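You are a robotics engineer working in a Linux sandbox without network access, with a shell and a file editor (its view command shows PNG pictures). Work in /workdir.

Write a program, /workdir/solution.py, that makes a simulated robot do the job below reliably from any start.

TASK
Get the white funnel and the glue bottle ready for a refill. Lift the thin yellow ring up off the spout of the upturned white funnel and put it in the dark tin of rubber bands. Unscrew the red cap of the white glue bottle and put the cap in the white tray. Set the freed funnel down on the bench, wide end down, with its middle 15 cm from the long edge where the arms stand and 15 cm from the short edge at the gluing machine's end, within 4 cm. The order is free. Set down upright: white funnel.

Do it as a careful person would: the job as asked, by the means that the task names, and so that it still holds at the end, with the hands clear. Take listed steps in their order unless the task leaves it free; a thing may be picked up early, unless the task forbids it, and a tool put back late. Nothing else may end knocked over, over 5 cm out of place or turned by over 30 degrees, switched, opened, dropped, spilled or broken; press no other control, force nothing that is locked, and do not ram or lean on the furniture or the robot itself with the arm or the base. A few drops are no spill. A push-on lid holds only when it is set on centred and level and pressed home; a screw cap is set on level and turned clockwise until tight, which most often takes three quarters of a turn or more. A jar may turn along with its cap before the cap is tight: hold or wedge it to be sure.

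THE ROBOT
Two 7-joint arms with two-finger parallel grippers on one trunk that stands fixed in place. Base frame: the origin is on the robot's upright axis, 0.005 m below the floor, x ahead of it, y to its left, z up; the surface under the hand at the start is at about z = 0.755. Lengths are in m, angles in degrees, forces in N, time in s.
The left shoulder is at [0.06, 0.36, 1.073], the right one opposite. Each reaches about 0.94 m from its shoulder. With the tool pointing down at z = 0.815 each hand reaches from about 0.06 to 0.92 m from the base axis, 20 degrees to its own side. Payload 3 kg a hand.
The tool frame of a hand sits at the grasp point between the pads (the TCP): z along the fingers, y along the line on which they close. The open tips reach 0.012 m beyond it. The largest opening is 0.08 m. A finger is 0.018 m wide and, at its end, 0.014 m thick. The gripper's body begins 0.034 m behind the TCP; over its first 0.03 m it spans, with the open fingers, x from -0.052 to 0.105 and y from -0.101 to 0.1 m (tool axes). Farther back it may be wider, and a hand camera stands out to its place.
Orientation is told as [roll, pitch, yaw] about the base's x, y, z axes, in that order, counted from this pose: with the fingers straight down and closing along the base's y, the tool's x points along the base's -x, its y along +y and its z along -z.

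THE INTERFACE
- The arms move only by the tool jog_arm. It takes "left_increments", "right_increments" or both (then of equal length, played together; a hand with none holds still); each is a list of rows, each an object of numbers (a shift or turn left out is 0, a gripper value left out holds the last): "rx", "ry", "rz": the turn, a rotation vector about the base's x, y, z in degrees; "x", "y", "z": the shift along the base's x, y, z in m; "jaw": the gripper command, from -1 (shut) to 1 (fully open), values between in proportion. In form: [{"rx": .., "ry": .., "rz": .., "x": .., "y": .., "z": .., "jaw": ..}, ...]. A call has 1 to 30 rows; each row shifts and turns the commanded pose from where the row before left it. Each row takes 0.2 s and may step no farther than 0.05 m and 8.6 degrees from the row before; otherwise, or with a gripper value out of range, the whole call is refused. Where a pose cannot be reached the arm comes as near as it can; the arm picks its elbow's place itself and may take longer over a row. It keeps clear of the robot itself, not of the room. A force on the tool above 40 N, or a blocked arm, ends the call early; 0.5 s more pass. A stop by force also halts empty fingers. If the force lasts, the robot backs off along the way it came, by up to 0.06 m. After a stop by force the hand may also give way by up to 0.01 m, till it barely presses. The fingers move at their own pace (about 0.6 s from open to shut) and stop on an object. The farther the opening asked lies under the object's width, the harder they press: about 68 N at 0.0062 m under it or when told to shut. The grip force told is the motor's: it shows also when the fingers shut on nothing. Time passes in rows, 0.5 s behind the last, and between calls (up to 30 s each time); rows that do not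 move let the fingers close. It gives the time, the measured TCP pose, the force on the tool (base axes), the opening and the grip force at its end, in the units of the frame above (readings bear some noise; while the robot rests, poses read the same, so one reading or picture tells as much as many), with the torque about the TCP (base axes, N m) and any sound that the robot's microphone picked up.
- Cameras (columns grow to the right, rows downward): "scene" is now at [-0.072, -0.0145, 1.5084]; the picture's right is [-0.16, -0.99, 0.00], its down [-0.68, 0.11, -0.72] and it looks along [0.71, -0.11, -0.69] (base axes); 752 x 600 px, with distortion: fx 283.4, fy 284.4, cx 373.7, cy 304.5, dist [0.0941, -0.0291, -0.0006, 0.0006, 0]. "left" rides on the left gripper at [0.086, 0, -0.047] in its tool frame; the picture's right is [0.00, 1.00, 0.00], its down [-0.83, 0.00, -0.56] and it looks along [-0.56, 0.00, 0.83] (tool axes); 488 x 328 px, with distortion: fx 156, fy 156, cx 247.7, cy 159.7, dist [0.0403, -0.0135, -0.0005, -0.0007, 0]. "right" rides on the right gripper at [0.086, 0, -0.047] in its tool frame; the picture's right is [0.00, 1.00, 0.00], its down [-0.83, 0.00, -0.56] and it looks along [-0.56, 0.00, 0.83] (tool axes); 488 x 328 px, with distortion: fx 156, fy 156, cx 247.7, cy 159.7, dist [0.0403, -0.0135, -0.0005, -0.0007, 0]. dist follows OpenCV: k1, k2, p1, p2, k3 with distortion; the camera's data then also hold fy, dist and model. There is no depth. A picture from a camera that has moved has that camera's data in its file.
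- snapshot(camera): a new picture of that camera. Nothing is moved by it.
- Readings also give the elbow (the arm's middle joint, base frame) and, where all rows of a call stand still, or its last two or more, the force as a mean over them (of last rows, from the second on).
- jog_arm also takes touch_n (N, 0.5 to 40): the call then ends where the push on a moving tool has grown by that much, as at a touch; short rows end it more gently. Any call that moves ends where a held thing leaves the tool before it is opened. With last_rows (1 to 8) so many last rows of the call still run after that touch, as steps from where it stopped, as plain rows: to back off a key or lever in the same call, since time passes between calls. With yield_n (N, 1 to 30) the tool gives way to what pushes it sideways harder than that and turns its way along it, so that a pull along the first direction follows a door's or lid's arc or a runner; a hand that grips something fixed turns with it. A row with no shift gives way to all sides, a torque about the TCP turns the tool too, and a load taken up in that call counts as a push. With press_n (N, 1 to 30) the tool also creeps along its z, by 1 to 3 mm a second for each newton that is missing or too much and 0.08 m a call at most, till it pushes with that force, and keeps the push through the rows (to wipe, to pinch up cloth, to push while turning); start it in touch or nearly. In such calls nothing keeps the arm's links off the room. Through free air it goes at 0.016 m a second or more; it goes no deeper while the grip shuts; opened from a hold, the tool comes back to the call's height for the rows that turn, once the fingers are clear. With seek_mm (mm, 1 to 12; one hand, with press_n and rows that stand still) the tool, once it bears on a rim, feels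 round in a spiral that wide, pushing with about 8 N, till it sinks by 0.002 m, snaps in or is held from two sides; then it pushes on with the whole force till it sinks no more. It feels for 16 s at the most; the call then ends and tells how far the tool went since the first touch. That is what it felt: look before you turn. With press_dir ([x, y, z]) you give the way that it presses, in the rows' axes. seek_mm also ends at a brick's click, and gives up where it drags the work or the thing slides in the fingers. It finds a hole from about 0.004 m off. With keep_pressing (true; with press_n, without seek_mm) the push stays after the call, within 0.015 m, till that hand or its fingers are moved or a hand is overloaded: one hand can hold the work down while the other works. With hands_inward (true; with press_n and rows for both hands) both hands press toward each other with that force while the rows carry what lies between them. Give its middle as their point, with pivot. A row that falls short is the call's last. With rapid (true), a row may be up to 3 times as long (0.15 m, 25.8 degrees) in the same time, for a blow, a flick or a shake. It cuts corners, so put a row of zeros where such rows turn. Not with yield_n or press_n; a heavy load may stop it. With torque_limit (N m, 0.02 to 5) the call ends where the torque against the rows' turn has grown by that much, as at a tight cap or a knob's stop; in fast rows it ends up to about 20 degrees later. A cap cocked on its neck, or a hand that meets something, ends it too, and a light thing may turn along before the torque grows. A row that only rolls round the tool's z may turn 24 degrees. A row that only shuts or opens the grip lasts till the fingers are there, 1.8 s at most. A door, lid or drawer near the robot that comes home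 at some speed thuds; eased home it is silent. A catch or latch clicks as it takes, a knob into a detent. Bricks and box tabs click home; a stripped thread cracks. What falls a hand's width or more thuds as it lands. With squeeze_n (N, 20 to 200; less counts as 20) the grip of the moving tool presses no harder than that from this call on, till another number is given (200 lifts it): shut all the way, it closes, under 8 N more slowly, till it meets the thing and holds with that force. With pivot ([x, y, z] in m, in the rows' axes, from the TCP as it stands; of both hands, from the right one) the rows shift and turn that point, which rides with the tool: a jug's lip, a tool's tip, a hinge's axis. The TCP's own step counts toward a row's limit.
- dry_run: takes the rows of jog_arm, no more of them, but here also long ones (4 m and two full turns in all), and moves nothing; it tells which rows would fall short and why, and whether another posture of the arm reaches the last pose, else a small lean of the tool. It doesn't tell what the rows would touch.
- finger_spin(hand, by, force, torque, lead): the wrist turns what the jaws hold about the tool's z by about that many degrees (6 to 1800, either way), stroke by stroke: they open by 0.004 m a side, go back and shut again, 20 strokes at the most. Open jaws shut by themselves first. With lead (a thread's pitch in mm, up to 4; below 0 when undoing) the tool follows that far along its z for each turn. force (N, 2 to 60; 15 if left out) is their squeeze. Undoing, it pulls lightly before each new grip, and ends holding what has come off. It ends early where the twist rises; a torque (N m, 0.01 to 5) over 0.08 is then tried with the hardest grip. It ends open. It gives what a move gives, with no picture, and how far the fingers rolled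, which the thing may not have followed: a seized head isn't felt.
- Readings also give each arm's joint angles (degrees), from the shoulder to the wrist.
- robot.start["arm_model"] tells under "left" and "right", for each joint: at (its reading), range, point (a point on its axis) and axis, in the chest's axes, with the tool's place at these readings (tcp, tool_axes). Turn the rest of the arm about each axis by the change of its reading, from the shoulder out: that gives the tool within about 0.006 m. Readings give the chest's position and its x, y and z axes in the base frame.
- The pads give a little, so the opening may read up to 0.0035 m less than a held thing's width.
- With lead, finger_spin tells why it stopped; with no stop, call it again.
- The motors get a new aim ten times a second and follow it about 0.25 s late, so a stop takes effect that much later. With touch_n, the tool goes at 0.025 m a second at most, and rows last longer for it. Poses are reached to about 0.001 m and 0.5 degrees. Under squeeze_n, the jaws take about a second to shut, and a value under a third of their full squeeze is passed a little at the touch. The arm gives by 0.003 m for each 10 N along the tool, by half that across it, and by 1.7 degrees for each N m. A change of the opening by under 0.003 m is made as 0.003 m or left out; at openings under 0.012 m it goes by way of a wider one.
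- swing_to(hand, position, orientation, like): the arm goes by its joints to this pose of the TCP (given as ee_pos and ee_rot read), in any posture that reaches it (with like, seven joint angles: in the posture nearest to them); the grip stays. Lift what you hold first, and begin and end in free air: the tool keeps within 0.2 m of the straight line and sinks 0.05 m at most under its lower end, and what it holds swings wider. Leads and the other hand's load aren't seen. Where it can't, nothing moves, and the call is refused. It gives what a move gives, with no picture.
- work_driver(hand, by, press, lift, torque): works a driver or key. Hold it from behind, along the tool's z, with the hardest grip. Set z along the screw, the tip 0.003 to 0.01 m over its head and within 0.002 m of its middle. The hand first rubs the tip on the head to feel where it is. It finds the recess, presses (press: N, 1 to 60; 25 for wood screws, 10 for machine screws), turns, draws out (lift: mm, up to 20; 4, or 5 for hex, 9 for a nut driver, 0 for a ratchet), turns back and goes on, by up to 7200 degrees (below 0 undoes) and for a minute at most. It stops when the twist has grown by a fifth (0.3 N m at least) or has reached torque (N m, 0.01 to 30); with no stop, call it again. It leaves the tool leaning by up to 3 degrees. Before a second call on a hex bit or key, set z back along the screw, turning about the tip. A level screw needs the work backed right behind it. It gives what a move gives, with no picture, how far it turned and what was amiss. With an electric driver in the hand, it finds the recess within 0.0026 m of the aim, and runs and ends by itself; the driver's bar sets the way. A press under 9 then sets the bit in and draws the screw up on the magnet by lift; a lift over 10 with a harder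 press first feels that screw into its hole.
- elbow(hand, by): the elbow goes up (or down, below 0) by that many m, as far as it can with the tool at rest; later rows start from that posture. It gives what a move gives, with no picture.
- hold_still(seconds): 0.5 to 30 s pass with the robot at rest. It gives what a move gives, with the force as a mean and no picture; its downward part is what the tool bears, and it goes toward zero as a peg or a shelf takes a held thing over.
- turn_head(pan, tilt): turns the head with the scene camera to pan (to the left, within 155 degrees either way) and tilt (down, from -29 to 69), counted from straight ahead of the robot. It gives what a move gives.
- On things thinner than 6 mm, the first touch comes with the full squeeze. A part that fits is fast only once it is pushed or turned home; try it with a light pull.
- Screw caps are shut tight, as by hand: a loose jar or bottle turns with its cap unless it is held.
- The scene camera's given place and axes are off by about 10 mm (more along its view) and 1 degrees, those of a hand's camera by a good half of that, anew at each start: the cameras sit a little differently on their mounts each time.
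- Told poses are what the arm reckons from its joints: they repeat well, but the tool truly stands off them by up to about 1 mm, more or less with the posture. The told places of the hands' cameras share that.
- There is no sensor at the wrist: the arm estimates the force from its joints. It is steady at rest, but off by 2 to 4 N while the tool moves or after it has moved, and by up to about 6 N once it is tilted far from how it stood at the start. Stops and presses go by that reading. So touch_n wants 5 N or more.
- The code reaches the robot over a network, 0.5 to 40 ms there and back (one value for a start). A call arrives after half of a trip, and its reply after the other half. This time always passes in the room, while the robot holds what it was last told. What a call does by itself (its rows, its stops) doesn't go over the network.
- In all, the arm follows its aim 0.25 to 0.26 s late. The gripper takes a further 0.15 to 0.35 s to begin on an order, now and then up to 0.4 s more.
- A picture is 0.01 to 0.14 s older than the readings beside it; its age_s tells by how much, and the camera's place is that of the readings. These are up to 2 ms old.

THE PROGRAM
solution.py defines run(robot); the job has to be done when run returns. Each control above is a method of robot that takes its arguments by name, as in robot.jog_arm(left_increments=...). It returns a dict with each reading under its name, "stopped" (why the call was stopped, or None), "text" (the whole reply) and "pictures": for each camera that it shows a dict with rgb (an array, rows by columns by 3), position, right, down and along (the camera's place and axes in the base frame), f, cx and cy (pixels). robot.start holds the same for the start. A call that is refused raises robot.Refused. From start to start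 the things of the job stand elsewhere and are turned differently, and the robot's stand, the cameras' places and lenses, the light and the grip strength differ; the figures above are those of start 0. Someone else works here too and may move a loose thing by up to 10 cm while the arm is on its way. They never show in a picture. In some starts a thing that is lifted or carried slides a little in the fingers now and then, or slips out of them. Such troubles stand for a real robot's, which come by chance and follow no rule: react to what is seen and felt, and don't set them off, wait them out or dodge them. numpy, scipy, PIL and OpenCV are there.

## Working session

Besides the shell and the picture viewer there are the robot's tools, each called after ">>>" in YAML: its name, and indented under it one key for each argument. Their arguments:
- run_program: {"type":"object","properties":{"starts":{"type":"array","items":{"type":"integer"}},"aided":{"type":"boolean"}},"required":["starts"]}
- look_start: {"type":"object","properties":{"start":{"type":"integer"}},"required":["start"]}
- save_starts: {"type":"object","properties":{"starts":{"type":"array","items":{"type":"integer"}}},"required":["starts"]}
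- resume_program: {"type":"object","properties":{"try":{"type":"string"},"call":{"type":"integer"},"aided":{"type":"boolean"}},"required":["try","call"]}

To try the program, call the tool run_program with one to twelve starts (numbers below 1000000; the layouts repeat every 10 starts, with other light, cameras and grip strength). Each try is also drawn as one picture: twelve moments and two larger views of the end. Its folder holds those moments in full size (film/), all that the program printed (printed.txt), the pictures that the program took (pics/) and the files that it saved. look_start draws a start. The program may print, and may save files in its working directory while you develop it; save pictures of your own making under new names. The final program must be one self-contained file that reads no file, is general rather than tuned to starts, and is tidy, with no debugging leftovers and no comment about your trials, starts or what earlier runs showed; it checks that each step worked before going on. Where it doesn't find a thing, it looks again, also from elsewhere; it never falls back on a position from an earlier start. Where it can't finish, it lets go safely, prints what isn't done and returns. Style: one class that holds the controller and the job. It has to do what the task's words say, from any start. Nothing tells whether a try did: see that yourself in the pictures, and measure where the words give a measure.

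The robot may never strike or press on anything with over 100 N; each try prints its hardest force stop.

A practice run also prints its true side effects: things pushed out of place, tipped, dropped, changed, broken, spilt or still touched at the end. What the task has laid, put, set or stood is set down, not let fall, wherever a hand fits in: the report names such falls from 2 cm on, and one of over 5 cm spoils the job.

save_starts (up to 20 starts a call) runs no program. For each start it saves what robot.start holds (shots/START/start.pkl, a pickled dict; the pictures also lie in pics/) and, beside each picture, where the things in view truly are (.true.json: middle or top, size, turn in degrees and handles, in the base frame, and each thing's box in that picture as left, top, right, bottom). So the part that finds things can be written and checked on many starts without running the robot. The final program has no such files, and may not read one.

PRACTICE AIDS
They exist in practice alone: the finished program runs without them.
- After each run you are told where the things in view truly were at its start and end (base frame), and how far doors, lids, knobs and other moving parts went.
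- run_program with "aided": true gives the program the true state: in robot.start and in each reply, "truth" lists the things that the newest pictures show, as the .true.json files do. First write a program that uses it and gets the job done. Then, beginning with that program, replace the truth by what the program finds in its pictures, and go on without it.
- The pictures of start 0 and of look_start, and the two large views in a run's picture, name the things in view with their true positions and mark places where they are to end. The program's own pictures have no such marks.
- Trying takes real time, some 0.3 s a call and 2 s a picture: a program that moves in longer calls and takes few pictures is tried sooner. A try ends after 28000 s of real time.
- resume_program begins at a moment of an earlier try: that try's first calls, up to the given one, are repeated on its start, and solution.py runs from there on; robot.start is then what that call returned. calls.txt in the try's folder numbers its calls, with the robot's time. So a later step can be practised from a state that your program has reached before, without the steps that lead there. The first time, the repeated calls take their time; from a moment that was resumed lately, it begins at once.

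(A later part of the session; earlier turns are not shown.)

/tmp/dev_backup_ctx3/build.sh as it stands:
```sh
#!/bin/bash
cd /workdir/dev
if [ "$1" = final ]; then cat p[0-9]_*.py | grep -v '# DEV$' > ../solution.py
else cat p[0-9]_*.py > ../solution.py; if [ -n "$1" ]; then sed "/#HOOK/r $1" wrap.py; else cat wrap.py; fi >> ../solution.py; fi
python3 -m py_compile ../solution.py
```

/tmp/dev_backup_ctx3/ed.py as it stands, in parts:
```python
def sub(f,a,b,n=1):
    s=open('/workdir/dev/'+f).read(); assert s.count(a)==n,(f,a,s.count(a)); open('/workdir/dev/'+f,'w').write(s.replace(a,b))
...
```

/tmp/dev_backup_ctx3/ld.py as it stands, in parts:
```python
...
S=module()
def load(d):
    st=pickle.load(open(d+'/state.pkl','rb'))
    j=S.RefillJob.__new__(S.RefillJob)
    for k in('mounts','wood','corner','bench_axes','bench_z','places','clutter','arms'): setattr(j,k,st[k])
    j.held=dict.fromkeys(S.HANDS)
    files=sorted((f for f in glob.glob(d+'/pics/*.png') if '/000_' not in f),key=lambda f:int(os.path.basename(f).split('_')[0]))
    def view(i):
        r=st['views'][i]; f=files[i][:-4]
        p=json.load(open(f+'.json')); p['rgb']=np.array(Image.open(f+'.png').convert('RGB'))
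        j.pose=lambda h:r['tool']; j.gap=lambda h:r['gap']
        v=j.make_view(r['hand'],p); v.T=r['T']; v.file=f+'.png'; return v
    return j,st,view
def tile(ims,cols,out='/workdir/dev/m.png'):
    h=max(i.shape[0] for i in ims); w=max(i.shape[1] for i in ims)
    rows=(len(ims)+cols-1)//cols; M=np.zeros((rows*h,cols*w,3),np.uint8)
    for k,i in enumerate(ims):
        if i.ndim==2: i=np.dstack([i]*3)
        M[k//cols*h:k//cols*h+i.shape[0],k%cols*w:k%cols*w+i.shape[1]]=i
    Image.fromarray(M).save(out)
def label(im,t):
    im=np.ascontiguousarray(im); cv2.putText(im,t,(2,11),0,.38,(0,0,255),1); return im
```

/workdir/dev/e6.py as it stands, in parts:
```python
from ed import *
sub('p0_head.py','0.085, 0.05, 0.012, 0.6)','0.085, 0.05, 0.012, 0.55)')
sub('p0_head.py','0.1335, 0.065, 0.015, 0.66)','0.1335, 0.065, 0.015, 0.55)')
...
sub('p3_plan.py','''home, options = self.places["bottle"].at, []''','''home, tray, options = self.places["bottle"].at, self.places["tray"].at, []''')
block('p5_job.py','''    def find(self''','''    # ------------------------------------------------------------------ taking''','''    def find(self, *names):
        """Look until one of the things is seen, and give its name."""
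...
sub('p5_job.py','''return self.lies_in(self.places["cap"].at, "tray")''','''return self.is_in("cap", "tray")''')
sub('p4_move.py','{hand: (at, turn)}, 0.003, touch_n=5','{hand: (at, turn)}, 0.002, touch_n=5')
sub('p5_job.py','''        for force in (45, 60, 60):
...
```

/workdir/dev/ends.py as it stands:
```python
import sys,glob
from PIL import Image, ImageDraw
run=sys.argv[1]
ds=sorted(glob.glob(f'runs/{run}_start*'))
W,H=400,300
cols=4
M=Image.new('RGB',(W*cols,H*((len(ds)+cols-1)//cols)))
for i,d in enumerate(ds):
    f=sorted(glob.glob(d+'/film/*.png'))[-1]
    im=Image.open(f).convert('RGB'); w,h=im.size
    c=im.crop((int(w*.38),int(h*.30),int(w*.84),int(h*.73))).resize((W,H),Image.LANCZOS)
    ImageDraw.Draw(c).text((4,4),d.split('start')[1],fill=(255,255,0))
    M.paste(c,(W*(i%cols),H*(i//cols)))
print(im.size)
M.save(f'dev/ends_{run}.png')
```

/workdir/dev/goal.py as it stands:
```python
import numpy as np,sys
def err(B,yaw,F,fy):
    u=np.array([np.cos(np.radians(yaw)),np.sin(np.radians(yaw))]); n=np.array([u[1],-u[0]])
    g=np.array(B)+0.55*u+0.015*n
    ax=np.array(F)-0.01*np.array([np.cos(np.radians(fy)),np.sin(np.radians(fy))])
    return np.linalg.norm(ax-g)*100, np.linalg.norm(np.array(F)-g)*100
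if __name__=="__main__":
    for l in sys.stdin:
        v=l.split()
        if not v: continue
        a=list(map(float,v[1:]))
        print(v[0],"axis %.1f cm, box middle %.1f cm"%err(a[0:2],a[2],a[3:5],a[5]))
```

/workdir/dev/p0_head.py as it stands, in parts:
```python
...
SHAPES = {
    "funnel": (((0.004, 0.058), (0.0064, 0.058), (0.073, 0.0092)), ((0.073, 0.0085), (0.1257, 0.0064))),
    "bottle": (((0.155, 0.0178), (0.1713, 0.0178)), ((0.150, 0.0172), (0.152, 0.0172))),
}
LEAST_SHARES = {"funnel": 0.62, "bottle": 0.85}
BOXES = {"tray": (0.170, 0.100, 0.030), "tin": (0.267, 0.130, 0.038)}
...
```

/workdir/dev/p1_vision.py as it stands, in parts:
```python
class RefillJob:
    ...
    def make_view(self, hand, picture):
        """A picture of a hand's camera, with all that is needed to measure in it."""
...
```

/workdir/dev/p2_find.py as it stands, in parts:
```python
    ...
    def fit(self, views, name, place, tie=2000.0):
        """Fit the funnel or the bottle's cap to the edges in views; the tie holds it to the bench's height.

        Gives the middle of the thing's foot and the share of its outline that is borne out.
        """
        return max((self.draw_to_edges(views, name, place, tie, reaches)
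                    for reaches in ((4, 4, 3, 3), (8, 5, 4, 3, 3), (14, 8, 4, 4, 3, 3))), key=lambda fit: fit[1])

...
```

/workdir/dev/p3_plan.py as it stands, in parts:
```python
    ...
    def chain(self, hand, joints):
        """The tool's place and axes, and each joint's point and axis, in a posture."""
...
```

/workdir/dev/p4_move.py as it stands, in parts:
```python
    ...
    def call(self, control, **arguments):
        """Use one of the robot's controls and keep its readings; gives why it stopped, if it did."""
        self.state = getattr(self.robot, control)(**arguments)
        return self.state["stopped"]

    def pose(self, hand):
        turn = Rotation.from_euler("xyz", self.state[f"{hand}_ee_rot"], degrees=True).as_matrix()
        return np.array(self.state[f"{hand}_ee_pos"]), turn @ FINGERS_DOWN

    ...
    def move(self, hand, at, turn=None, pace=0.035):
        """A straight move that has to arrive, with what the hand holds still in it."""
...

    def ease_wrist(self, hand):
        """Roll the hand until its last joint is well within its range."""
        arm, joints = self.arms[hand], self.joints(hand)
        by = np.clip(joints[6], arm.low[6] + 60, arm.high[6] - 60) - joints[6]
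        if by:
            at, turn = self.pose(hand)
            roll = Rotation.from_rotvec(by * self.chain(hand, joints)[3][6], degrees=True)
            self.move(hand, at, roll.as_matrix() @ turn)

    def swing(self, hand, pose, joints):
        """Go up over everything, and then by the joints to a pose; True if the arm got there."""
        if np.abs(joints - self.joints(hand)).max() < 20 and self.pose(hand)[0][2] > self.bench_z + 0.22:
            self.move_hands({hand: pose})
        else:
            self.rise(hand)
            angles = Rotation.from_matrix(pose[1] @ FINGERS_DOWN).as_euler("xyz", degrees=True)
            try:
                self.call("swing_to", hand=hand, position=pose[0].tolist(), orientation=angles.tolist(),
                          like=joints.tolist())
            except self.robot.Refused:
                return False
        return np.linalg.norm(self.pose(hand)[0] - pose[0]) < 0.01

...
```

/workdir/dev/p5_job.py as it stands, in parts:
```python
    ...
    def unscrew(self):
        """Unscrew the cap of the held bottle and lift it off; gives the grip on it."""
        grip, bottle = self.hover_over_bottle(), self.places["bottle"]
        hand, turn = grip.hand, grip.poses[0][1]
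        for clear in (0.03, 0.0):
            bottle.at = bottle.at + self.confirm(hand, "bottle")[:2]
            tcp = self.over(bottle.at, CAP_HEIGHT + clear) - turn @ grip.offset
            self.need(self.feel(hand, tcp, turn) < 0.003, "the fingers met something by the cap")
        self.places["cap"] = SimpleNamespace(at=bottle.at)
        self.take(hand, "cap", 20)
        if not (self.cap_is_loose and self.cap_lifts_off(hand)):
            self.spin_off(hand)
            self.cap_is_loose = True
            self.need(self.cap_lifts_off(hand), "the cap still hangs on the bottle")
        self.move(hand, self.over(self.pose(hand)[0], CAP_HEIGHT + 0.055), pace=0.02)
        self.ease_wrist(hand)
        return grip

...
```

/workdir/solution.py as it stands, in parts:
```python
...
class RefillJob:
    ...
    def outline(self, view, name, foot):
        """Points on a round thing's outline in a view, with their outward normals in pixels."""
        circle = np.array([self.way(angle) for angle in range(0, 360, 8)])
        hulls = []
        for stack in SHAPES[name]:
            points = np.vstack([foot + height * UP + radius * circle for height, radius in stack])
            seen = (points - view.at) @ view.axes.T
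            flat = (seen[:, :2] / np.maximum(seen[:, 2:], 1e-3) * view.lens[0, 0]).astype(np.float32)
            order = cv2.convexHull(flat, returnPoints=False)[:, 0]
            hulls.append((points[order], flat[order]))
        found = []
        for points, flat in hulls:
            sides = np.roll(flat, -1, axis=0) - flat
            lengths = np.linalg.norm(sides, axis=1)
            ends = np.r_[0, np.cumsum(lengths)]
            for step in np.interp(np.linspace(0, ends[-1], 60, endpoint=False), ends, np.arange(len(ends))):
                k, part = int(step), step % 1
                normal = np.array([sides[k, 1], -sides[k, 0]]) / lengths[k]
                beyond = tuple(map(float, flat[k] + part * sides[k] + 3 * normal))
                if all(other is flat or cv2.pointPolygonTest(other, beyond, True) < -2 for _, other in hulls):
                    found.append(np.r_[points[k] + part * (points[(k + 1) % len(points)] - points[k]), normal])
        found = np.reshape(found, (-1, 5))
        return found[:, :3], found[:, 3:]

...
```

```bash
cd /workdir/dev && cat ed.py && python3 - <<'EOF'
import re
p='p4_move.py'; s=open(p).read()
old=s[s.index('    def ease_wrist'):s.index('    def swing')]
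new='''    def ease_arm(self, hand):
        """Roll the hand until its last joint is well within its range, and bring the elbow up."""
        arm, joints = self.arms[hand], self.joints(hand)
        by = np.clip(joints[6], arm.low[6] + 60, arm.high[6] - 60) - joints[6]
        if by:
            at, turn = self.pose(hand)
            roll = Rotation.from_rotvec(by * self.chain(hand, joints)[3][6], degrees=True)
            self.move(hand, at, roll.as_matrix() @ turn)
        self.call("elbow", hand=hand, by=0.15)

'''
open(p,'w').write(s.replace(old,new))
p='p5_job.py'; s=open(p).read(); assert s.count('ease_wrist')==1
open(p,'w').write(s.replace('ease_wrist','ease_arm'))
EOF
sed -i 's/R=np.array(.*/R=np.array([9.9, -21.1, -9.3, 156.0, -4.7, 45.2, -178.5])/; s/^print(j.plan_delivery(grip,R,.tray.));/print(j.plan_delivery(grip,R,"tray").total);/' t20.py; python3 t20.py | tail -2
python3 - <<'EOF'
from ld import *
d='/workdir/runs/043_start468205/pics/'
tile([label(np.array(Image.open(d+n+'.png').convert('RGB')),n) for n in('219_left','223_left','226_left','229_left','248_left','251_left')],3)
EOF
```

```text
def sub(f,a,b,n=1):
    s=open('/workdir/dev/'+f).read(); assert s.count(a)==n,(f,a,s.count(a)); open('/workdir/dev/'+f,'w').write(s.replace(a,b))
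def block(f,start,end,new):
    s=open('/workdir/dev/'+f).read(); a=s.index(start); b=s.index(end,a+1) if end else len(s); open('/workdir/dev/'+f,'w').write(s[:a]+new+s[b:])
5.243557269904418
Counter({'follow none 4': 48, (1, np.False_, '', 'partner'): 46, (1, np.True_, '', ''): 23, (3, np.False_, '', 'partner'): 21, 'shown': 6, (1, np.False_, 'slack j6', 'partner'): 3, (3, np.True_, '', ''): 2, 'follow none 1': 1})
```

View /workdir/dev/m.png

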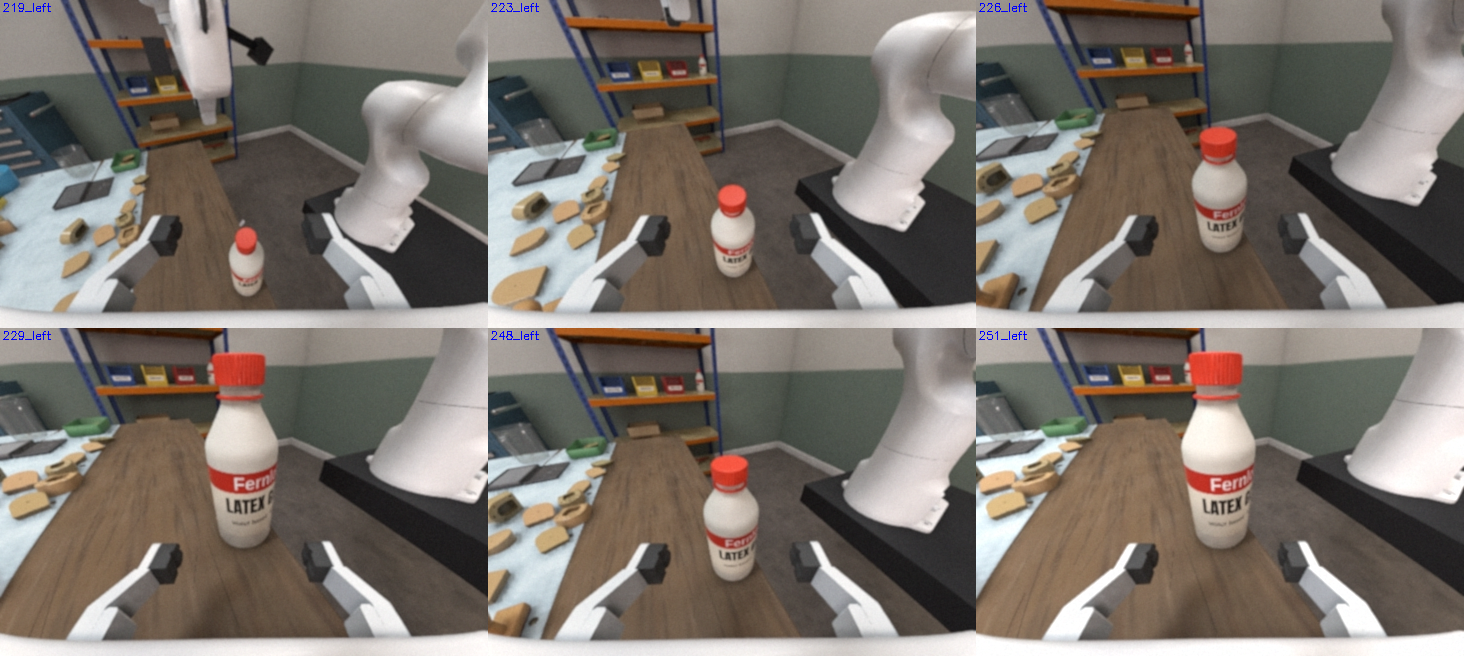

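```bash
cd /workdir/dev && cat > t21.py <<'EOF'
from ld import *
j,st,view=load('/workdir/runs/044_start468205')
d='/workdir/runs/043_start468205/pics/'
C=np.array([[0,1,0],[-.83,0,-.56],[-.56,0,.83]]); C/=np.linalg.norm(C,axis=1)[:,None]
def V(n,gap=.08):
    p=json.load(open(d+n+'.json')); p['rgb']=np.array(Image.open(d+n+'.png').convert('RGB'))
    A=np.array([p[k] for k in('right','down','along')]); turn=A.T@C
    j.pose=lambda h:(np.array(p['position'])-turn@S.CAMERA_AT,turn); j.gap=lambda h:gap
    return j.make_view(n.split('_')[1],p)
T=np.array([.4405,-.3525]); base=S.SHAPES['bottle']
for n in '215_right 219_left 223_left 226_left 229_left 236_right 242_left 245_left 248_left 251_left 254_left 262_right 265_right 297_right 299_right 302_right 305_right'.split():
    v=V(n,.053 if n[:3] in('262','265') else .08); out=[]
    for up in(0,.004,.006,.008):
        S.SHAPES['bottle']=(tuple((h+up,r) for h,r in base[0]),base[1])
        f,s=j.fit([v],'bottle',T); out.append('%.2f %s'%(s,((f[:2]-T)*1e3).round(0)))
    print(n,' | '.join('%-17s'%o for o in out))
EOF
python3 t21.py; cd ..; for f in $(grep -l 'SETBACK in unscrew' runs/0*/log.txt); do echo $f $(grep -m1 BENCH $f | cut -c1-60); grep -B8 -A6 'SETBACK in unscrew' $f | grep 'TRUTH red' | tail -1; done
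```

```text
215_right 1.00 [1. 2.]      | 1.00 [1. 1.]      | 1.00 [1. 1.]      | 1.00 [1. 1.]     
219_left 1.00 [3. 0.]      | 1.00 [3. 1.]      | 1.00 [3. 1.]      | 1.00 [3. 1.]     
223_left 1.00 [2. 1.]      | 1.00 [3. 2.]      | 1.00 [3. 2.]      | 1.00 [3. 2.]     
226_left 1.00 [3. 3.]      | 1.00 [2. 3.]      | 0.91 [2. 3.]      | 0.71 [2. 3.]     
229_left 0.84 [ 6. 13.]    | 0.88 [ 1. -2.]    | 0.91 [-1. -8.]    | 0.47 [2. 3.]     
236_right 1.00 [0. 1.]      | 1.00 [-0.  1.]    | 1.00 [-0.  1.]    | 1.00 [-0.  1.]   
242_left 1.00 [2. 0.]      | 1.00 [3. 1.]      | 1.00 [3. 1.]      | 1.00 [3. 1.]     
245_left 1.00 [3. 1.]      | 1.00 [3. 2.]      | 1.00 [3. 2.]      | 1.00 [3. 2.]     
248_left 1.00 [3. 3.]      | 1.00 [2. 2.]      | 0.94 [2. 2.]      | 0.71 [2. 2.]     
251_left 0.83 [ 6. 12.]    | 0.88 [ 0. -3.]    | 0.91 [-1. -9.]    | 0.48 [2. 2.]     
254_left 0.77 [3. 9.]      | 0.77 [ 1. -2.]    | 0.66 [ 1. -0.]    | 0.53 [2. 3.]     
262_right 1.00 [1. 2.]      | 1.00 [1. 1.]      | 0.78 [1. 1.]      | 0.69 [1. 1.]     
265_right 1.00 [0. 1.]      | 1.00 [0. 1.]      | 0.75 [0. 1.]      | 0.66 [0. 1.]     
297_right 0.00 [0. 0.]      | 0.00 [0. 0.]      | 0.00 [0. 0.]      | 0.00 [0. 0.]     
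299_right 0.00 [0. 0.]      | 0.00 [0. 0.]      | 0.00 [0. 0.]      | 0.00 [0. 0.]     
302_right 0.00 [0. 0.]      | 0.00 [0. 0.]      | 0.00 [0. 0.]      | 0.00 [0. 0.]     
305_right 0.00 [0. 0.]      | 0.00 [0. 0.]      | 0.00 [0. 0.]      | 0.00 [0. 0.]     
runs/028_start30/log.txt BENCH z 0.7588 true [0.602, -0.355, 0.758] goal [0.5713, 0.1
      TRUTH red bottle cap [0.544, -0.083, 0.925] 5.0 0
runs/028_start34/log.txt BENCH z 0.7412 true [0.51, -0.372, 0.741] goal [0.5574, 0.17
      TRUTH red bottle cap [0.564, -0.208, 0.908] 134.0 0
runs/029_start30/log.txt BENCH z 0.7580 true [0.602, -0.355, 0.758] goal [0.5713, 0.1
      TRUTH red bottle cap [0.545, -0.083, 0.925] 16.0 0
runs/041_start30/log.txt BENCH z 0.7581 true [0.602, -0.355, 0.758] goal [0.5713, 0.1
      TRUTH red bottle cap [0.542, -0.083, 0.925] 11.0 0
runs/041_start36/log.txt BENCH z 0.7477 true [0.498, -0.388, 0.747] goal [0.5377, 0.1
      TRUTH red bottle cap [0.533, -0.039, 0.913] -47.0 0
runs/041_start39/log.txt BENCH z 0.7566 true [0.592, -0.372, 0.757] goal [0.5536, 0.1
      TRUTH red bottle cap [0.547, -0.233, 0.924] 148.0 0
```

```bash
cd /workdir/dev && python3 - <<'EOF'
from ed import *
sub('p0_head.py','''((0.150, 0.0172), (0.152, 0.0172))),
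}''','''((0.150, 0.0172), (0.152, 0.0172))),
    "loosely capped bottle": (((0.159, 0.0178), (0.1753, 0.0178)), ((0.150, 0.0172), (0.152, 0.0172))),
}''')
import glob
f=[p for p in glob.glob('p[0-9]_*.py') if 'for stack in SHAPES[name]' in open(p).read()][0]
sub(f,'for stack in SHAPES[name]:','for stack in SHAPES["loosely capped bottle" if name == "bottle" and self.cap_is_loose else name]:')
sub('ld.py','j.held=dict.fromkeys(S.HANDS)','j.held=dict.fromkeys(S.HANDS); j.cap_is_loose=False')
EOF
./build.sh final && cp ../solution.py final_v2.py && diff final_v1.py final_v2.py; awk 'length>120' ../solution.py
```

```text
32a33
>     "loosely capped bottle": (((0.159, 0.0178), (0.1753, 0.0178)), ((0.150, 0.0172), (0.152, 0.0172))),
399c400
<         for stack in SHAPES[name]:
---
>         for stack in SHAPES["loosely capped bottle" if name == "bottle" and self.cap_is_loose else name]:
975,976c976,977
<     def ease_wrist(self, hand):
<         """Roll the hand until its last joint is well within its range."""
---
>     def ease_arm(self, hand):
>         """Roll the hand until its last joint is well within its range, and bring the elbow up."""
982a984
>         self.call("elbow", hand=hand, by=0.15)
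1302c1304
<         self.ease_wrist(hand)
---
>         self.ease_arm(hand)
```

>>> run_program:
  starts: [310,311,312,313,314,315,316,317,318,319,325,335]

```text
start 310: the program ran to its end; ended at 250 s after 166 calls; force stops 0; side effects: none; picture: runs/047_start310/film.png
truly, at the start (base frame, m): yellow pull ring middle [0.468, 0.224, 0.825], turned -90.0 degrees; rubber band tin middle [0.85, 0.166, 0.771], turned 110.0 degrees; glue bottle middle [0.543, -0.083, 0.836], turned 44.0 degrees; white work tray middle [0.767, -0.033, 0.767], turned 95.0 degrees; white funnel middle [0.468, 0.214, 0.815], turned -90.0 degrees; bench back strip top [0.602, -0.355, 0.752], turned 95.0 degrees; red bottle cap middle [0.543, -0.083, 0.916], turned 44.0 degrees; batch card middle [0.772, -0.218, 0.761], turned 104.0 degrees; glued block of batch cards middle [0.768, -0.224, 0.757], turned 97.0 degrees; glue pot lid middle [0.923, -0.042, 0.836], turned 95.0 degrees; rubber stamp middle [0.777, -0.348, 0.793], turned 95.0 degrees
truly, at the end (base frame, m): yellow pull ring middle [0.852, 0.164, 0.79], turned 112.0 degrees; rubber band tin middle [0.851, 0.166, 0.771], turned 110.0 degrees; glue bottle middle [0.542, -0.084, 0.836], turned 44.0 degrees; white work tray middle [0.768, -0.033, 0.767], turned 95.0 degrees; white funnel middle [0.572, 0.186, 0.815], turned -90.0 degrees; bench back strip top [0.602, -0.355, 0.752], turned 95.0 degrees
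truly, parts that move: power knob turns from 0 (shut) to 90 (open) degrees: 0 at the start, 0 to 0 on the way, 0 at the end
Done.

start 311: the program ran to its end; ended at 330 s after 209 calls; force stops 0; side effects: none; picture: runs/047_start311/film.png
truly, at the start (base frame, m): yellow pull ring middle [0.561, -0.052, 0.823], turned -173.0 degrees; rubber band tin middle [0.822, -0.006, 0.769], turned 98.0 degrees; glue bottle middle [0.406, -0.22, 0.834], turned -68.0 degrees; white work tray middle [0.699, -0.184, 0.765], turned 83.0 degrees; white funnel middle [0.551, -0.054, 0.813], turned -173.0 degrees; bench back strip top [0.47, -0.464, 0.75], turned 83.0 degrees; red bottle cap middle [0.406, -0.22, 0.914], turned -68.0 degrees; batch card middle [0.665, -0.366, 0.759], turned 92.0 degrees; tangle of rubber bands middle [0.78, 0.074, 0.77], turned 98.0 degrees; glued block of batch cards middle [0.66, -0.37, 0.755], turned 85.0 degrees; rubber stamp middle [0.642, -0.494, 0.791], turned 83.0 degrees; tangle of rubber bands middle [0.84, 0.082, 0.77], turned 98.0 degrees; tangle of rubber bands middle [0.792, -0.012, 0.77], turned 98.0 degrees; glue pot lid middle [0.85, -0.225, 0.834], turned 83.0 degrees
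truly, at the end (base frame, m): yellow pull ring middle [0.825, -0.007, 0.788], turned 92.0 degrees; rubber band tin middle [0.823, -0.007, 0.769], turned 98.0 degrees; glue bottle middle [0.406, -0.22, 0.834], turned -64.0 degrees; white work tray middle [0.699, -0.184, 0.765], turned 83.0 degrees; white funnel middle [0.537, 0.077, 0.813], turned -169.0 degrees; bench back strip top [0.47, -0.464, 0.75], turned 83.0 degrees; rubber stamp middle [0.642, -0.494, 0.791], turned 83.0 degrees; glued block of batch cards middle [0.66, -0.37, 0.755], turned 85.0 degrees; batch card middle [0.665, -0.366, 0.759], turned 92.0 degrees; small shoe heel middle [0.624, -0.639, 0.76], turned -71.0 degrees; large shoe heel middle [0.698, -0.579, 0.763], turned -6.0 degrees; large shoe heel middle [0.603, -0.691, 0.758], turned 86.0 degrees
truly, parts that move: power knob turns from 0 (shut) to 90 (open) degrees: 0 at the start, 0 to 0 on the way, 0 at the end
Setback: the ring is not in the right hand
Setback: the fingers did not get round the ring
Done.

start 312: the program ran to its end; ended at 343 s after 228 calls; force stops 0; side effects: none; picture: runs/047_start312/film.png
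truly, at the start (base frame, m): yellow pull ring middle [0.418, 0.15, 0.831], turned 126.0 degrees; rubber band tin middle [0.773, 0.201, 0.777], turned 110.0 degrees; glue bottle middle [0.605, -0.317, 0.842], turned 118.0 degrees; white work tray middle [0.532, -0.125, 0.773], turned 162.0 degrees; white funnel middle [0.412, 0.158, 0.821], turned 126.0 degrees; bench back strip top [0.522, -0.318, 0.758], turned 95.0 degrees; red bottle cap middle [0.605, -0.317, 0.922], turned 118.0 degrees; rubber stamp middle [0.697, -0.313, 0.799], turned 95.0 degrees; batch card middle [0.693, -0.182, 0.767], turned 104.0 degrees; glued block of batch cards middle [0.689, -0.188, 0.763], turned 97.0 degrees; large shoe heel middle [0.769, -0.384, 0.771], turned 6.0 degrees; small shoe heel middle [0.708, -0.458, 0.768], turned -60.0 degrees; tally sheet middle [0.826, -0.158, 0.772], its own corners [[0.917, -0.22, 0.772], [0.915, -0.092, 0.772], [0.735, -0.095, 0.773], [0.737, -0.223, 0.771]], 100% lying open; tally book middle [0.842, -0.158, 0.766], turned 91.0 degrees; large shoe heel middle [0.699, -0.514, 0.766], turned 98.0 degrees; medium shoe heel middle [0.8, -0.481, 0.769], turned -166.0 degrees
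truly, at the end (base frame, m): yellow pull ring middle [0.777, 0.203, 0.796], turned 110.0 degrees; rubber band tin middle [0.774, 0.201, 0.777], turned 110.0 degrees; glue bottle middle [0.605, -0.317, 0.842], turned 118.0 degrees; white work tray middle [0.532, -0.126, 0.773], turned 162.0 degrees; white funnel middle [0.487, 0.242, 0.821], turned 126.0 degrees; bench back strip top [0.522, -0.318, 0.758], turned 95.0 degrees; large shoe heel middle [0.699, -0.514, 0.766], turned 98.0 degrees; small shoe heel middle [0.708, -0.458, 0.768], turned -60.0 degrees; rubber stamp middle [0.697, -0.313, 0.799], turned 95.0 degrees; medium shoe heel middle [0.721, -0.574, 0.769], turned 116.0 degrees
Setback: the ring is not in the left hand
Setback: the fingers did not get round the ring
Done.

start 313: the program ran to its end; ended at 249 s after 165 calls; force stops 0; side effects: none; picture: runs/047_start313/film.png
truly, at the start (base frame, m): yellow pull ring middle [0.523, 0.05, 0.832], turned 28.0 degrees; rubber band tin middle [0.792, 0.158, 0.777], turned 110.0 degrees; glue bottle middle [0.476, -0.104, 0.842], turned 87.0 degrees; white work tray middle [0.708, -0.04, 0.773], turned 95.0 degrees; white funnel middle [0.531, 0.055, 0.821], turned 28.0 degrees; bench back strip top [0.541, -0.361, 0.758], turned 95.0 degrees; red bottle cap middle [0.476, -0.104, 0.922], turned 87.0 degrees; batch card middle [0.711, -0.225, 0.767], turned 104.0 degrees; glued block of batch cards middle [0.708, -0.231, 0.763], turned 97.0 degrees; tangle of rubber bands middle [0.735, 0.228, 0.778], turned 110.0 degrees; rubber stamp middle [0.716, -0.355, 0.799], turned 95.0 degrees; tangle of rubber bands middle [0.792, 0.249, 0.778], turned 110.0 degrees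; tangle of rubber bands middle [0.764, 0.147, 0.778], turned 110.0 degrees; tangle of rubber bands middle [0.82, 0.169, 0.778], turned 110.0 degrees; glue pot lid middle [0.864, -0.05, 0.842], turned 95.0 degrees; tally sheet middle [0.845, -0.201, 0.773], its own corners [[0.936, -0.263, 0.772], [0.934, -0.135, 0.773], [0.754, -0.138, 0.773], [0.756, -0.266, 0.772]], 100% lying open
truly, at the end (base frame, m): yellow pull ring middle [0.802, 0.159, 0.796], turned -70.0 degrees; rubber band tin middle [0.792, 0.159, 0.777], turned 110.0 degrees; glue bottle middle [0.476, -0.104, 0.842], turned 88.0 degrees; white work tray middle [0.708, -0.039, 0.773], turned 95.0 degrees; white funnel middle [0.519, 0.195, 0.821], turned 28.0 degrees; bench back strip top [0.541, -0.361, 0.758], turned 95.0 degrees; rubber stamp middle [0.716, -0.355, 0.799], turned 95.0 degrees; small shoe heel middle [0.727, -0.501, 0.768], turned -60.0 degrees; large shoe heel middle [0.717, -0.557, 0.766], turned 98.0 degrees
truly, parts that move: power knob turns from 0 (shut) to 90 (open) degrees: 0 at the start, 0 to 0 on the way, 0 at the end
Done.

start 314: the program ran to its end; ended at 250 s after 166 calls; force stops 0; side effects: none; picture: runs/047_start314/film.png
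truly, at the start (base frame, m): yellow pull ring middle [0.47, 0.109, 0.824], turned -84.0 degrees; rubber band tin middle [0.83, 0.109, 0.77], turned 102.0 degrees; glue bottle middle [0.564, -0.208, 0.835], turned 173.0 degrees; white work tray middle [0.72, -0.076, 0.766], turned 87.0 degrees; white funnel middle [0.471, 0.099, 0.813], turned -84.0 degrees; bench back strip top [0.51, -0.372, 0.751], turned 87.0 degrees; red bottle cap middle [0.564, -0.208, 0.914], turned 173.0 degrees; tangle of rubber bands middle [0.783, 0.186, 0.77], turned 102.0 degrees; rubber stamp middle [0.685, -0.39, 0.791], turned 87.0 degrees; batch card middle [0.698, -0.261, 0.76], turned 96.0 degrees; glued block of batch cards middle [0.694, -0.265, 0.756], turned 89.0 degrees; tangle of rubber bands middle [0.801, 0.101, 0.77], turned 102.0 degrees
truly, at the end (base frame, m): yellow pull ring middle [0.834, 0.106, 0.788], turned -79.0 degrees; rubber band tin middle [0.831, 0.107, 0.77], turned 102.0 degrees; glue bottle middle [0.564, -0.208, 0.835], turned 174.0 degrees; white work tray middle [0.72, -0.077, 0.766], turned 87.0 degrees; white funnel middle [0.558, 0.168, 0.813], turned -84.0 degrees; bench back strip top [0.51, -0.372, 0.751], turned 87.0 degrees; rubber stamp middle [0.685, -0.39, 0.791], turned 87.0 degrees; small shoe heel middle [0.676, -0.536, 0.76], turned -67.0 degrees; large shoe heel middle [0.659, -0.59, 0.758], turned 90.0 degrees; medium shoe heel middle [0.673, -0.652, 0.762], turned 108.0 degrees
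truly, parts that move: power knob turns from 0 (shut) to 90 (open) degrees: 0 at the start, 0 to 0 on the way, 0 at the end
Done.

start 315: the program ran to its end; ended at 365 s after 238 calls; force stops 0; side effects: none; picture: runs/047_start315/film.png
truly, at the start (base frame, m): yellow pull ring middle [0.585, -0.048, 0.818], turned 103.0 degrees; rubber band tin middle [0.808, 0.147, 0.763], turned 108.0 degrees; glue bottle middle [0.441, -0.353, 0.828], turned -168.0 degrees; white work tray middle [0.717, -0.048, 0.759], turned 93.0 degrees; white funnel middle [0.583, -0.038, 0.807], turned 103.0 degrees; bench back strip top [0.537, -0.362, 0.744], turned 93.0 degrees; red bottle cap middle [0.441, -0.353, 0.908], turned -168.0 degrees; rubber stamp middle [0.712, -0.364, 0.785], turned 93.0 degrees; batch card middle [0.713, -0.233, 0.753], turned 102.0 degrees; glued block of batch cards middle [0.709, -0.239, 0.749], turned 95.0 degrees; tangle of rubber bands middle [0.78, 0.137, 0.764], turned 108.0 degrees; tangle of rubber bands middle [0.753, 0.219, 0.764], turned 108.0 degrees; tangle of rubber bands middle [0.805, 0.057, 0.764], turned 108.0 degrees; glue pot lid middle [0.872, -0.064, 0.828], turned 93.0 degrees; large shoe heel middle [0.781, -0.438, 0.757], turned 3.0 degrees; tangle of rubber bands middle [0.836, 0.156, 0.764], turned 108.0 degrees
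truly, at the end (base frame, m): yellow pull ring middle [0.813, 0.15, 0.782], turned 109.0 degrees; rubber band tin middle [0.808, 0.147, 0.763], turned 108.0 degrees; glue bottle middle [0.44, -0.353, 0.828], turned -168.0 degrees; white work tray middle [0.717, -0.048, 0.759], turned 93.0 degrees; white funnel middle [0.529, 0.199, 0.807], turned 104.0 degrees; bench back strip top [0.537, -0.362, 0.744], turned 93.0 degrees; rubber stamp middle [0.712, -0.364, 0.785], turned 93.0 degrees; small shoe heel middle [0.718, -0.51, 0.754], turned -62.0 degrees; large shoe heel middle [0.707, -0.565, 0.752], turned 96.0 degrees
Setback: the ring is not in the left hand
Setback: the ring is not in the left hand
Done.

start 316: the program ran to its end; ended at 258 s after 164 calls; force stops 0; side effects: none; picture: runs/047_start316/film.png
truly, at the start (base frame, m): yellow pull ring middle [0.458, 0.202, 0.826], turned 89.0 degrees; rubber band tin middle [0.811, 0.097, 0.772], turned 103.0 degrees; glue bottle middle [0.533, -0.039, 0.837], turned -7.0 degrees; white work tray middle [0.703, -0.089, 0.768], turned 88.0 degrees; white funnel middle [0.458, 0.212, 0.815], turned 89.0 degrees; bench back strip top [0.498, -0.388, 0.753], turned 88.0 degrees; red bottle cap middle [0.533, -0.039, 0.916], turned -7.0 degrees; glue pot lid middle [0.857, -0.118, 0.837], turned 88.0 degrees; yellow glue pot middle [0.857, -0.118, 0.795], turned 88.0 degrees; batch card middle [0.684, -0.274, 0.762], turned 97.0 degrees; glued block of batch cards middle [0.68, -0.279, 0.758], turned 90.0 degrees; tangle of rubber bands middle [0.8, 0.008, 0.772], turned 103.0 degrees; tally sheet middle [0.82, -0.266, 0.767], its own corners [[0.902, -0.339, 0.766], [0.916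, -0.211, 0.767], [0.737, -0.193, 0.767], [0.723, -0.32, 0.766]], 100% lying open; tally book middle [0.835, -0.268, 0.761], turned 84.0 degrees; tangle of rubber bands middle [0.782, 0.089, 0.772], turned 103.0 degrees; tangle of rubber bands middle [0.859, 0.021, 0.772], turned 103.0 degrees
truly, at the end (base frame, m): yellow pull ring middle [0.817, 0.098, 0.79], turned -77.0 degrees; rubber band tin middle [0.811, 0.097, 0.772], turned 103.0 degrees; glue bottle middle [0.533, -0.038, 0.837], turned -7.0 degrees; white work tray middle [0.703, -0.09, 0.768], turned 88.0 degrees; white funnel middle [0.539, 0.171, 0.815], turned 89.0 degrees; bench back strip top [0.498, -0.388, 0.753], turned 88.0 degrees; rubber stamp middle [0.673, -0.404, 0.793], turned 88.0 degrees; small shoe heel middle [0.666, -0.55, 0.762], turned -67.0 degrees; large shoe heel middle [0.65, -0.604, 0.76], turned 91.0 degrees; large shoe heel middle [0.735, -0.483, 0.765], turned -1.0 degrees; medium shoe heel middle [0.664, -0.666, 0.764], turned 109.0 degrees
truly, parts that move: power knob turns from 0 (shut) to 90 (open) degrees: 0 at the start, 0 to 0 on the way, 0 at the end
Done.

start 317: the program ran to its end; ended at 285 s after 193 calls; force stops 0; side effects: none; picture: runs/047_start317/film.png
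truly, at the start (base frame, m): yellow pull ring middle [0.397, -0.031, 0.818], turned 4.0 degrees; rubber band tin middle [0.753, 0.192, 0.764], turned 111.0 degrees; glue bottle middle [0.427, -0.307, 0.829], turned 127.0 degrees; white work tray middle [0.673, -0.008, 0.76], turned 96.0 degrees; white funnel middle [0.407, -0.03, 0.807], turned 4.0 degrees; bench back strip top [0.512, -0.332, 0.745], turned 96.0 degrees; red bottle cap middle [0.427, -0.307, 0.908], turned 127.0 degrees; tangle of rubber bands middle [0.695, 0.261, 0.764], turned 111.0 degrees; tangle of rubber bands middle [0.726, 0.18, 0.764], turned 111.0 degrees; tangle of rubber bands middle [0.751, 0.282, 0.764], turned 111.0 degrees; rubber stamp middle [0.687, -0.323, 0.785], turned 96.0 degrees; tangle of rubber bands middle [0.781, 0.203, 0.764], turned 111.0 degrees; batch card middle [0.68, -0.193, 0.754], turned 105.0 degrees; tangle of rubber bands middle [0.756, 0.102, 0.764], turned 111.0 degrees; glued block of batch cards middle [0.677, -0.199, 0.75], turned 98.0 degrees; tangle of rubber bands middle [0.812, 0.123, 0.764], turned 111.0 degrees
truly, at the end (base frame, m): yellow pull ring middle [0.756, 0.192, 0.782], turned -73.0 degrees; rubber band tin middle [0.754, 0.192, 0.764], turned 111.0 degrees; glue bottle middle [0.428, -0.308, 0.829], turned 127.0 degrees; white work tray middle [0.674, -0.009, 0.76], turned 96.0 degrees; white funnel middle [0.484, 0.22, 0.807], turned 15.0 degrees; bench back strip top [0.512, -0.332, 0.745], turned 96.0 degrees; large shoe heel middle [0.693, -0.525, 0.753], turned 99.0 degrees; small shoe heel middle [0.701, -0.469, 0.754], turned -58.0 degrees; rubber stamp middle [0.687, -0.323, 0.785], turned 96.0 degrees; medium shoe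 heel middle [0.716, -0.584, 0.756], turned 117.0 degrees
Setback: the funnel is not in the left hand
Done.

start 318: the program ran to its end; ended at 256 s after 165 calls; force stops 0; side effects: none; picture: runs/047_start318/film.png
truly, at the start (base frame, m): yellow pull ring middle [0.498, -0.126, 0.823], turned -155.0 degrees; rubber band tin middle [0.812, 0.016, 0.769], turned 99.0 degrees; glue bottle middle [0.457, -0.315, 0.834], turned 125.0 degrees; white work tray middle [0.691, -0.163, 0.765], turned 84.0 degrees; white funnel middle [0.489, -0.13, 0.812], turned -155.0 degrees; bench back strip top [0.464, -0.445, 0.75], turned 84.0 degrees; red bottle cap middle [0.457, -0.315, 0.913], turned 125.0 degrees; rubber stamp middle [0.637, -0.474, 0.79], turned 84.0 degrees; batch card middle [0.658, -0.345, 0.759], turned 93.0 degrees; glued block of batch cards middle [0.653, -0.35, 0.755], turned 86.0 degrees; tangle of rubber bands middle [0.77, 0.095, 0.769], turned 99.0 degrees; tangle of rubber bands middle [0.782, 0.01, 0.769], turned 99.0 degrees
truly, at the end (base frame, m): yellow pull ring middle [0.817, 0.014, 0.787], turned -79.0 degrees; rubber band tin middle [0.812, 0.014, 0.769], turned 99.0 degrees; glue bottle middle [0.456, -0.315, 0.834], turned 125.0 degrees; white work tray middle [0.691, -0.163, 0.765], turned 84.0 degrees; white funnel middle [0.533, 0.095, 0.812], turned -155.0 degrees; bench back strip top [0.464, -0.445, 0.75], turned 84.0 degrees; rubber stamp middle [0.637, -0.474, 0.79], turned 84.0 degrees; small shoe heel middle [0.619, -0.619, 0.759], turned -71.0 degrees; glued block of batch cards middle [0.653, -0.35, 0.755], turned 86.0 degrees; batch card middle [0.658, -0.345, 0.759], turned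 93.0 degrees; large shoe heel middle [0.599, -0.671, 0.757], turned 87.0 degrees; large shoe heel middle [0.693, -0.558, 0.762], turned -6.0 degrees
truly, parts that move: power knob turns from 0 (shut) to 90 (open) degrees: 0 at the start, 0 to 0 on the way, 0 at the end
Done.

start 319: the program ran to its end; ended at 314 s after 207 calls; force stops 0; side effects: none; picture: runs/047_start319/film.png
truly, at the start (base frame, m): yellow pull ring middle [0.471, 0.022, 0.817], turned -17.0 degrees; rubber band tin middle [0.834, 0.152, 0.762], turned 111.0 degrees; glue bottle middle [0.622, -0.362, 0.827], turned 177.0 degrees; white work tray middle [0.754, -0.048, 0.758], turned 96.0 degrees; white funnel middle [0.481, 0.019, 0.806], turned -17.0 degrees; bench back strip top [0.593, -0.372, 0.743], turned 96.0 degrees; red bottle cap middle [0.622, -0.362, 0.907], turned 177.0 degrees; tangle of rubber bands middle [0.776, 0.221, 0.763], turned 111.0 degrees; tangle of rubber bands middle [0.807, 0.14, 0.763], turned 111.0 degrees; tangle of rubber bands middle [0.837, 0.062, 0.763], turned 111.0 degrees; rubber stamp middle [0.768, -0.363, 0.784], turned 96.0 degrees; tangle of rubber bands middle [0.832, 0.242, 0.763], turned 111.0 degrees; batch card middle [0.761, -0.233, 0.752], turned 105.0 degrees; glued block of batch cards middle [0.757, -0.239, 0.748], turned 98.0 degrees; tangle of rubber bands middle [0.862, 0.163, 0.763], turned 111.0 degrees
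truly, at the end (base frame, m): yellow pull ring middle [0.812, 0.222, 0.781], turned 109.0 degrees; rubber band tin middle [0.835, 0.153, 0.762], turned 111.0 degrees; glue bottle middle [0.621, -0.365, 0.827], turned 170.0 degrees; white work tray middle [0.755, -0.048, 0.758], turned 96.0 degrees; white funnel middle [0.563, 0.173, 0.806], turned -17.0 degrees; bench back strip top [0.593, -0.372, 0.743], turned 96.0 degrees
truly, parts that move: roller head turns from 0 (shut) to 9 (open) degrees: -0 at the start, -0 to -0 on the way, -0 at the end
Setback: the ring is not in the left hand
Done.

start 325: the program ran to its end; ended at 260 s after 167 calls; force stops 0; side effects: none; picture: runs/047_start325/film.png
truly, at the start (base frame, m): yellow pull ring middle [0.585, -0.048, 0.832], turned 103.0 degrees; rubber band tin middle [0.808, 0.147, 0.777], turned 108.0 degrees; glue bottle middle [0.441, -0.353, 0.842], turned -168.0 degrees; white work tray middle [0.717, -0.048, 0.773], turned 93.0 degrees; white funnel middle [0.583, -0.038, 0.821], turned 103.0 degrees; bench back strip top [0.537, -0.362, 0.758], turned 93.0 degrees; red bottle cap middle [0.441, -0.353, 0.922], turned -168.0 degrees; tangle of rubber bands middle [0.753, 0.219, 0.778], turned 108.0 degrees; tangle of rubber bands middle [0.78, 0.137, 0.778], turned 108.0 degrees; tangle of rubber bands middle [0.811, 0.237, 0.778], turned 108.0 degrees; tangle of rubber bands middle [0.805, 0.057, 0.778], turned 108.0 degrees; rubber stamp middle [0.712, -0.364, 0.799], turned 93.0 degrees; tangle of rubber bands middle [0.836, 0.156, 0.778], turned 108.0 degrees; glued block of batch cards middle [0.709, -0.239, 0.763], turned 95.0 degrees; batch card middle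 [0.713, -0.233, 0.767], turned 102.0 degrees; tangle of rubber bands middle [0.862, 0.075, 0.778], turned 108.0 degrees
truly, at the end (base frame, m): yellow pull ring middle [0.811, 0.15, 0.796], turned 105.0 degrees; rubber band tin middle [0.808, 0.147, 0.777], turned 108.0 degrees; glue bottle middle [0.441, -0.353, 0.842], turned -168.0 degrees; white work tray middle [0.718, -0.047, 0.773], turned 93.0 degrees; white funnel middle [0.529, 0.196, 0.821], turned 103.0 degrees; bench back strip top [0.537, -0.362, 0.758], turned 93.0 degrees; rubber stamp middle [0.712, -0.364, 0.799], turned 93.0 degrees; small shoe heel middle [0.718, -0.51, 0.768], turned -62.0 degrees; large shoe heel middle [0.707, -0.565, 0.766], turned 96.0 degrees
Done.

start 335: the program ran to its end; ended at 269 s after 170 calls; force stops 0; side effects: none; picture: runs/047_start335/film.png
truly, at the start (base frame, m): yellow pull ring middle [0.607, 0.035, 0.82], turned 148.0 degrees; rubber band tin middle [0.626, 0.33, 0.765], turned 153.0 degrees; glue bottle middle [0.72, -0.284, 0.83], turned -123.0 degrees; white work tray middle [0.7, 0.127, 0.761], turned 138.0 degrees; white funnel middle [0.598, 0.04, 0.809], turned 148.0 degrees; bench back strip top [0.795, -0.222, 0.746], turned 138.0 degrees; red bottle cap middle [0.72, -0.284, 0.91], turned -123.0 degrees; tangle of rubber bands middle [0.537, 0.342, 0.766], turned 153.0 degrees; tangle of rubber bands middle [0.613, 0.302, 0.766], turned 153.0 degrees; tangle of rubber bands middle [0.564, 0.395, 0.766], turned 153.0 degrees; tangle of rubber bands middle [0.64, 0.356, 0.766], turned 153.0 degrees; tangle of rubber bands middle [0.688, 0.264, 0.766], turned 153.0 degrees; tangle of rubber bands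 middle [0.715, 0.317, 0.766], turned 153.0 degrees; glue pot lid middle [0.821, 0.226, 0.83], turned 138.0 degrees; leather strip middle [0.7, 0.4, 0.748], turned 158.0 degrees; leather strip middle [0.694, 0.418, 0.748], turned 164.0 degrees
truly, at the end (base frame, m): yellow pull ring middle [0.628, 0.332, 0.784], turned 151.0 degrees; rubber band tin middle [0.627, 0.33, 0.765], turned 153.0 degrees; glue bottle middle [0.721, -0.283, 0.83], turned -124.0 degrees; white work tray middle [0.7, 0.127, 0.761], turned 138.0 degrees; white funnel middle [0.395, 0.168, 0.809], turned 148.0 degrees; bench back strip top [0.795, -0.222, 0.746], turned 138.0 degrees; tangle of rubber bands middle [0.565, 0.395, 0.766], turned 153.0 degrees; black gap knob middle [0.676, 0.727, 0.947], turned to -0.0 degrees (shut 0.0, open 360.0); tangle of rubber bands middle [0.537, 0.342, 0.766], turned 153.0 degrees; roller head middle [0.729, 0.627, 0.884], turned to -0.0 degrees (shut 0.0, open 9.0); tangle of rubber bands middle [0.641, 0.357, 0.766], turned 153.0 degrees; tangle of rubber bands middle [0.614, 0.302, 0.766], turned 153.0 degrees; leather strip middle [0.694, 0.418, 0.748], turned 164.0 degrees
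truly, parts that move: black gap knob turns from 0 (shut) to 360 (open) degrees: -0 at the start, -0 to -0 on the way, -0 at the end; roller head turns from 0 (shut) to 9 (open) degrees: -0 at the start, -0 to -0 on the way, -0 at the end
Done.
```

```bash
cd /workdir && python3 dev/goal.py <<'EOF'
310 0.602 -0.355 95 0.572 0.186 -90
311 0.47 -0.464 83 0.537 0.077 -169
312 0.522 -0.318 95 0.487 0.242 126
313 0.541 -0.361 95 0.519 0.195 28
314 0.51 -0.372 87 0.558 0.168 -84
315 0.537 -0.362 93 0.529 0.199 104
316 0.498 -0.388 88 0.539 0.171 89
317 0.512 -0.332 96 0.484 0.22 15
318 0.464 -0.445 84 0.533 0.095 -155
319 0.593 -0.372 96 0.563 0.173 -17
325 0.537 -0.362 93 0.529 0.196 103
335 0.795 -0.222 138 0.395 0.168 148
EOF
python3 dev/ends.py 047; cmp solution.py runs/047_start335/solution.py && echo same
cd dev; python3 - <<'EOF'
import glob
for s in (311,312,315,317,319):
    L=[l.split() for l in open(f'/workdir/runs/047_start{s}/calls.txt')]
    print(s,' '.join('%s:%s:%s'%(l[0],l[1].split('.')[0],l[3][:2]) for l in L[34:60]))
EOF
```

```text
310 axis 0.3 cm, box middle 0.9 cm
311 axis 0.5 cm, box middle 1.5 cm
312 axis 0.5 cm, box middle 1.1 cm
313 axis 0.3 cm, box middle 1.3 cm
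314 axis 0.4 cm, box middle 0.9 cm
315 axis 0.8 cm, box middle 1.2 cm
316 axis 0.7 cm, box middle 1.2 cm
317 axis 0.5 cm, box middle 1.5 cm
318 axis 0.6 cm, box middle 0.6 cm
319 axis 0.3 cm, box middle 1.3 cm
325 axis 0.8 cm, box middle 1.0 cm
335 axis 0.9 cm, box middle 1.1 cm
(640, 400)
same
311 35:46:ho 36:46:sn 37:47:jo 38:52:jo 39:53:ho 40:53:sn 41:56:jo 42:57:ho 43:58:jo 44:59:ho 45:59:sn 46:61:jo 47:62:jo 48:63:jo 49:64:ho 50:65:ho 51:67:jo 52:68:jo 53:69:ho 54:69:sn 55:71:ho 56:71:sn 57:78:sw 58:79:jo 59:80:ho 60:80:sn
312 35:45:ho 36:45:sn 37:46:jo 38:51:jo 39:52:ho 40:52:sn 41:55:jo 42:56:ho 43:57:jo 44:58:ho 45:58:sn 46:60:jo 47:62:jo 48:63:jo 49:64:ho 50:65:ho 51:66:ho 52:67:ho 53:68:ho 54:69:ho 55:71:jo 56:72:jo 57:73:ho 58:73:sn 59:75:ho 60:75:sn
315 35:48:jo 36:49:ho 37:49:sn 38:51:jo 39:55:jo 40:56:ho 41:56:sn 42:59:jo 43:60:ho 44:62:jo 45:63:ho 46:63:sn 47:64:jo 48:65:jo 49:66:ho 50:67:ho 51:68:ho 52:70:jo 53:71:jo 54:72:ho 55:72:sn 56:76:sw 57:77:ho 58:77:sn 59:84:sw 60:85:jo
317 35:49:jo 36:50:ho 37:50:sn 38:51:jo 39:55:jo 40:56:ho 41:56:sn 42:59:jo 43:60:ho 44:62:jo 45:63:ho 46:63:sn 47:64:jo 48:66:jo 49:69:jo 50:71:jo 51:72:ho 52:72:sn 53:75:jo 54:77:jo 55:78:jo 56:79:jo 57:80:jo 58:82:jo 59:83:ho 60:83:sn
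319 35:48:ho 36:48:sn 37:49:jo 38:54:jo 39:55:ho 40:55:sn 41:58:jo 42:59:ho 43:60:jo 44:61:ho 45:61:sn 46:63:jo 47:65:jo 48:66:jo 49:67:ho 50:69:ho 51:70:ho 52:71:jo 53:73:jo 54:74:ho 55:74:sn 56:76:ho 57:76:sn 58:81:sw 59:82:jo 60:83:ho
```

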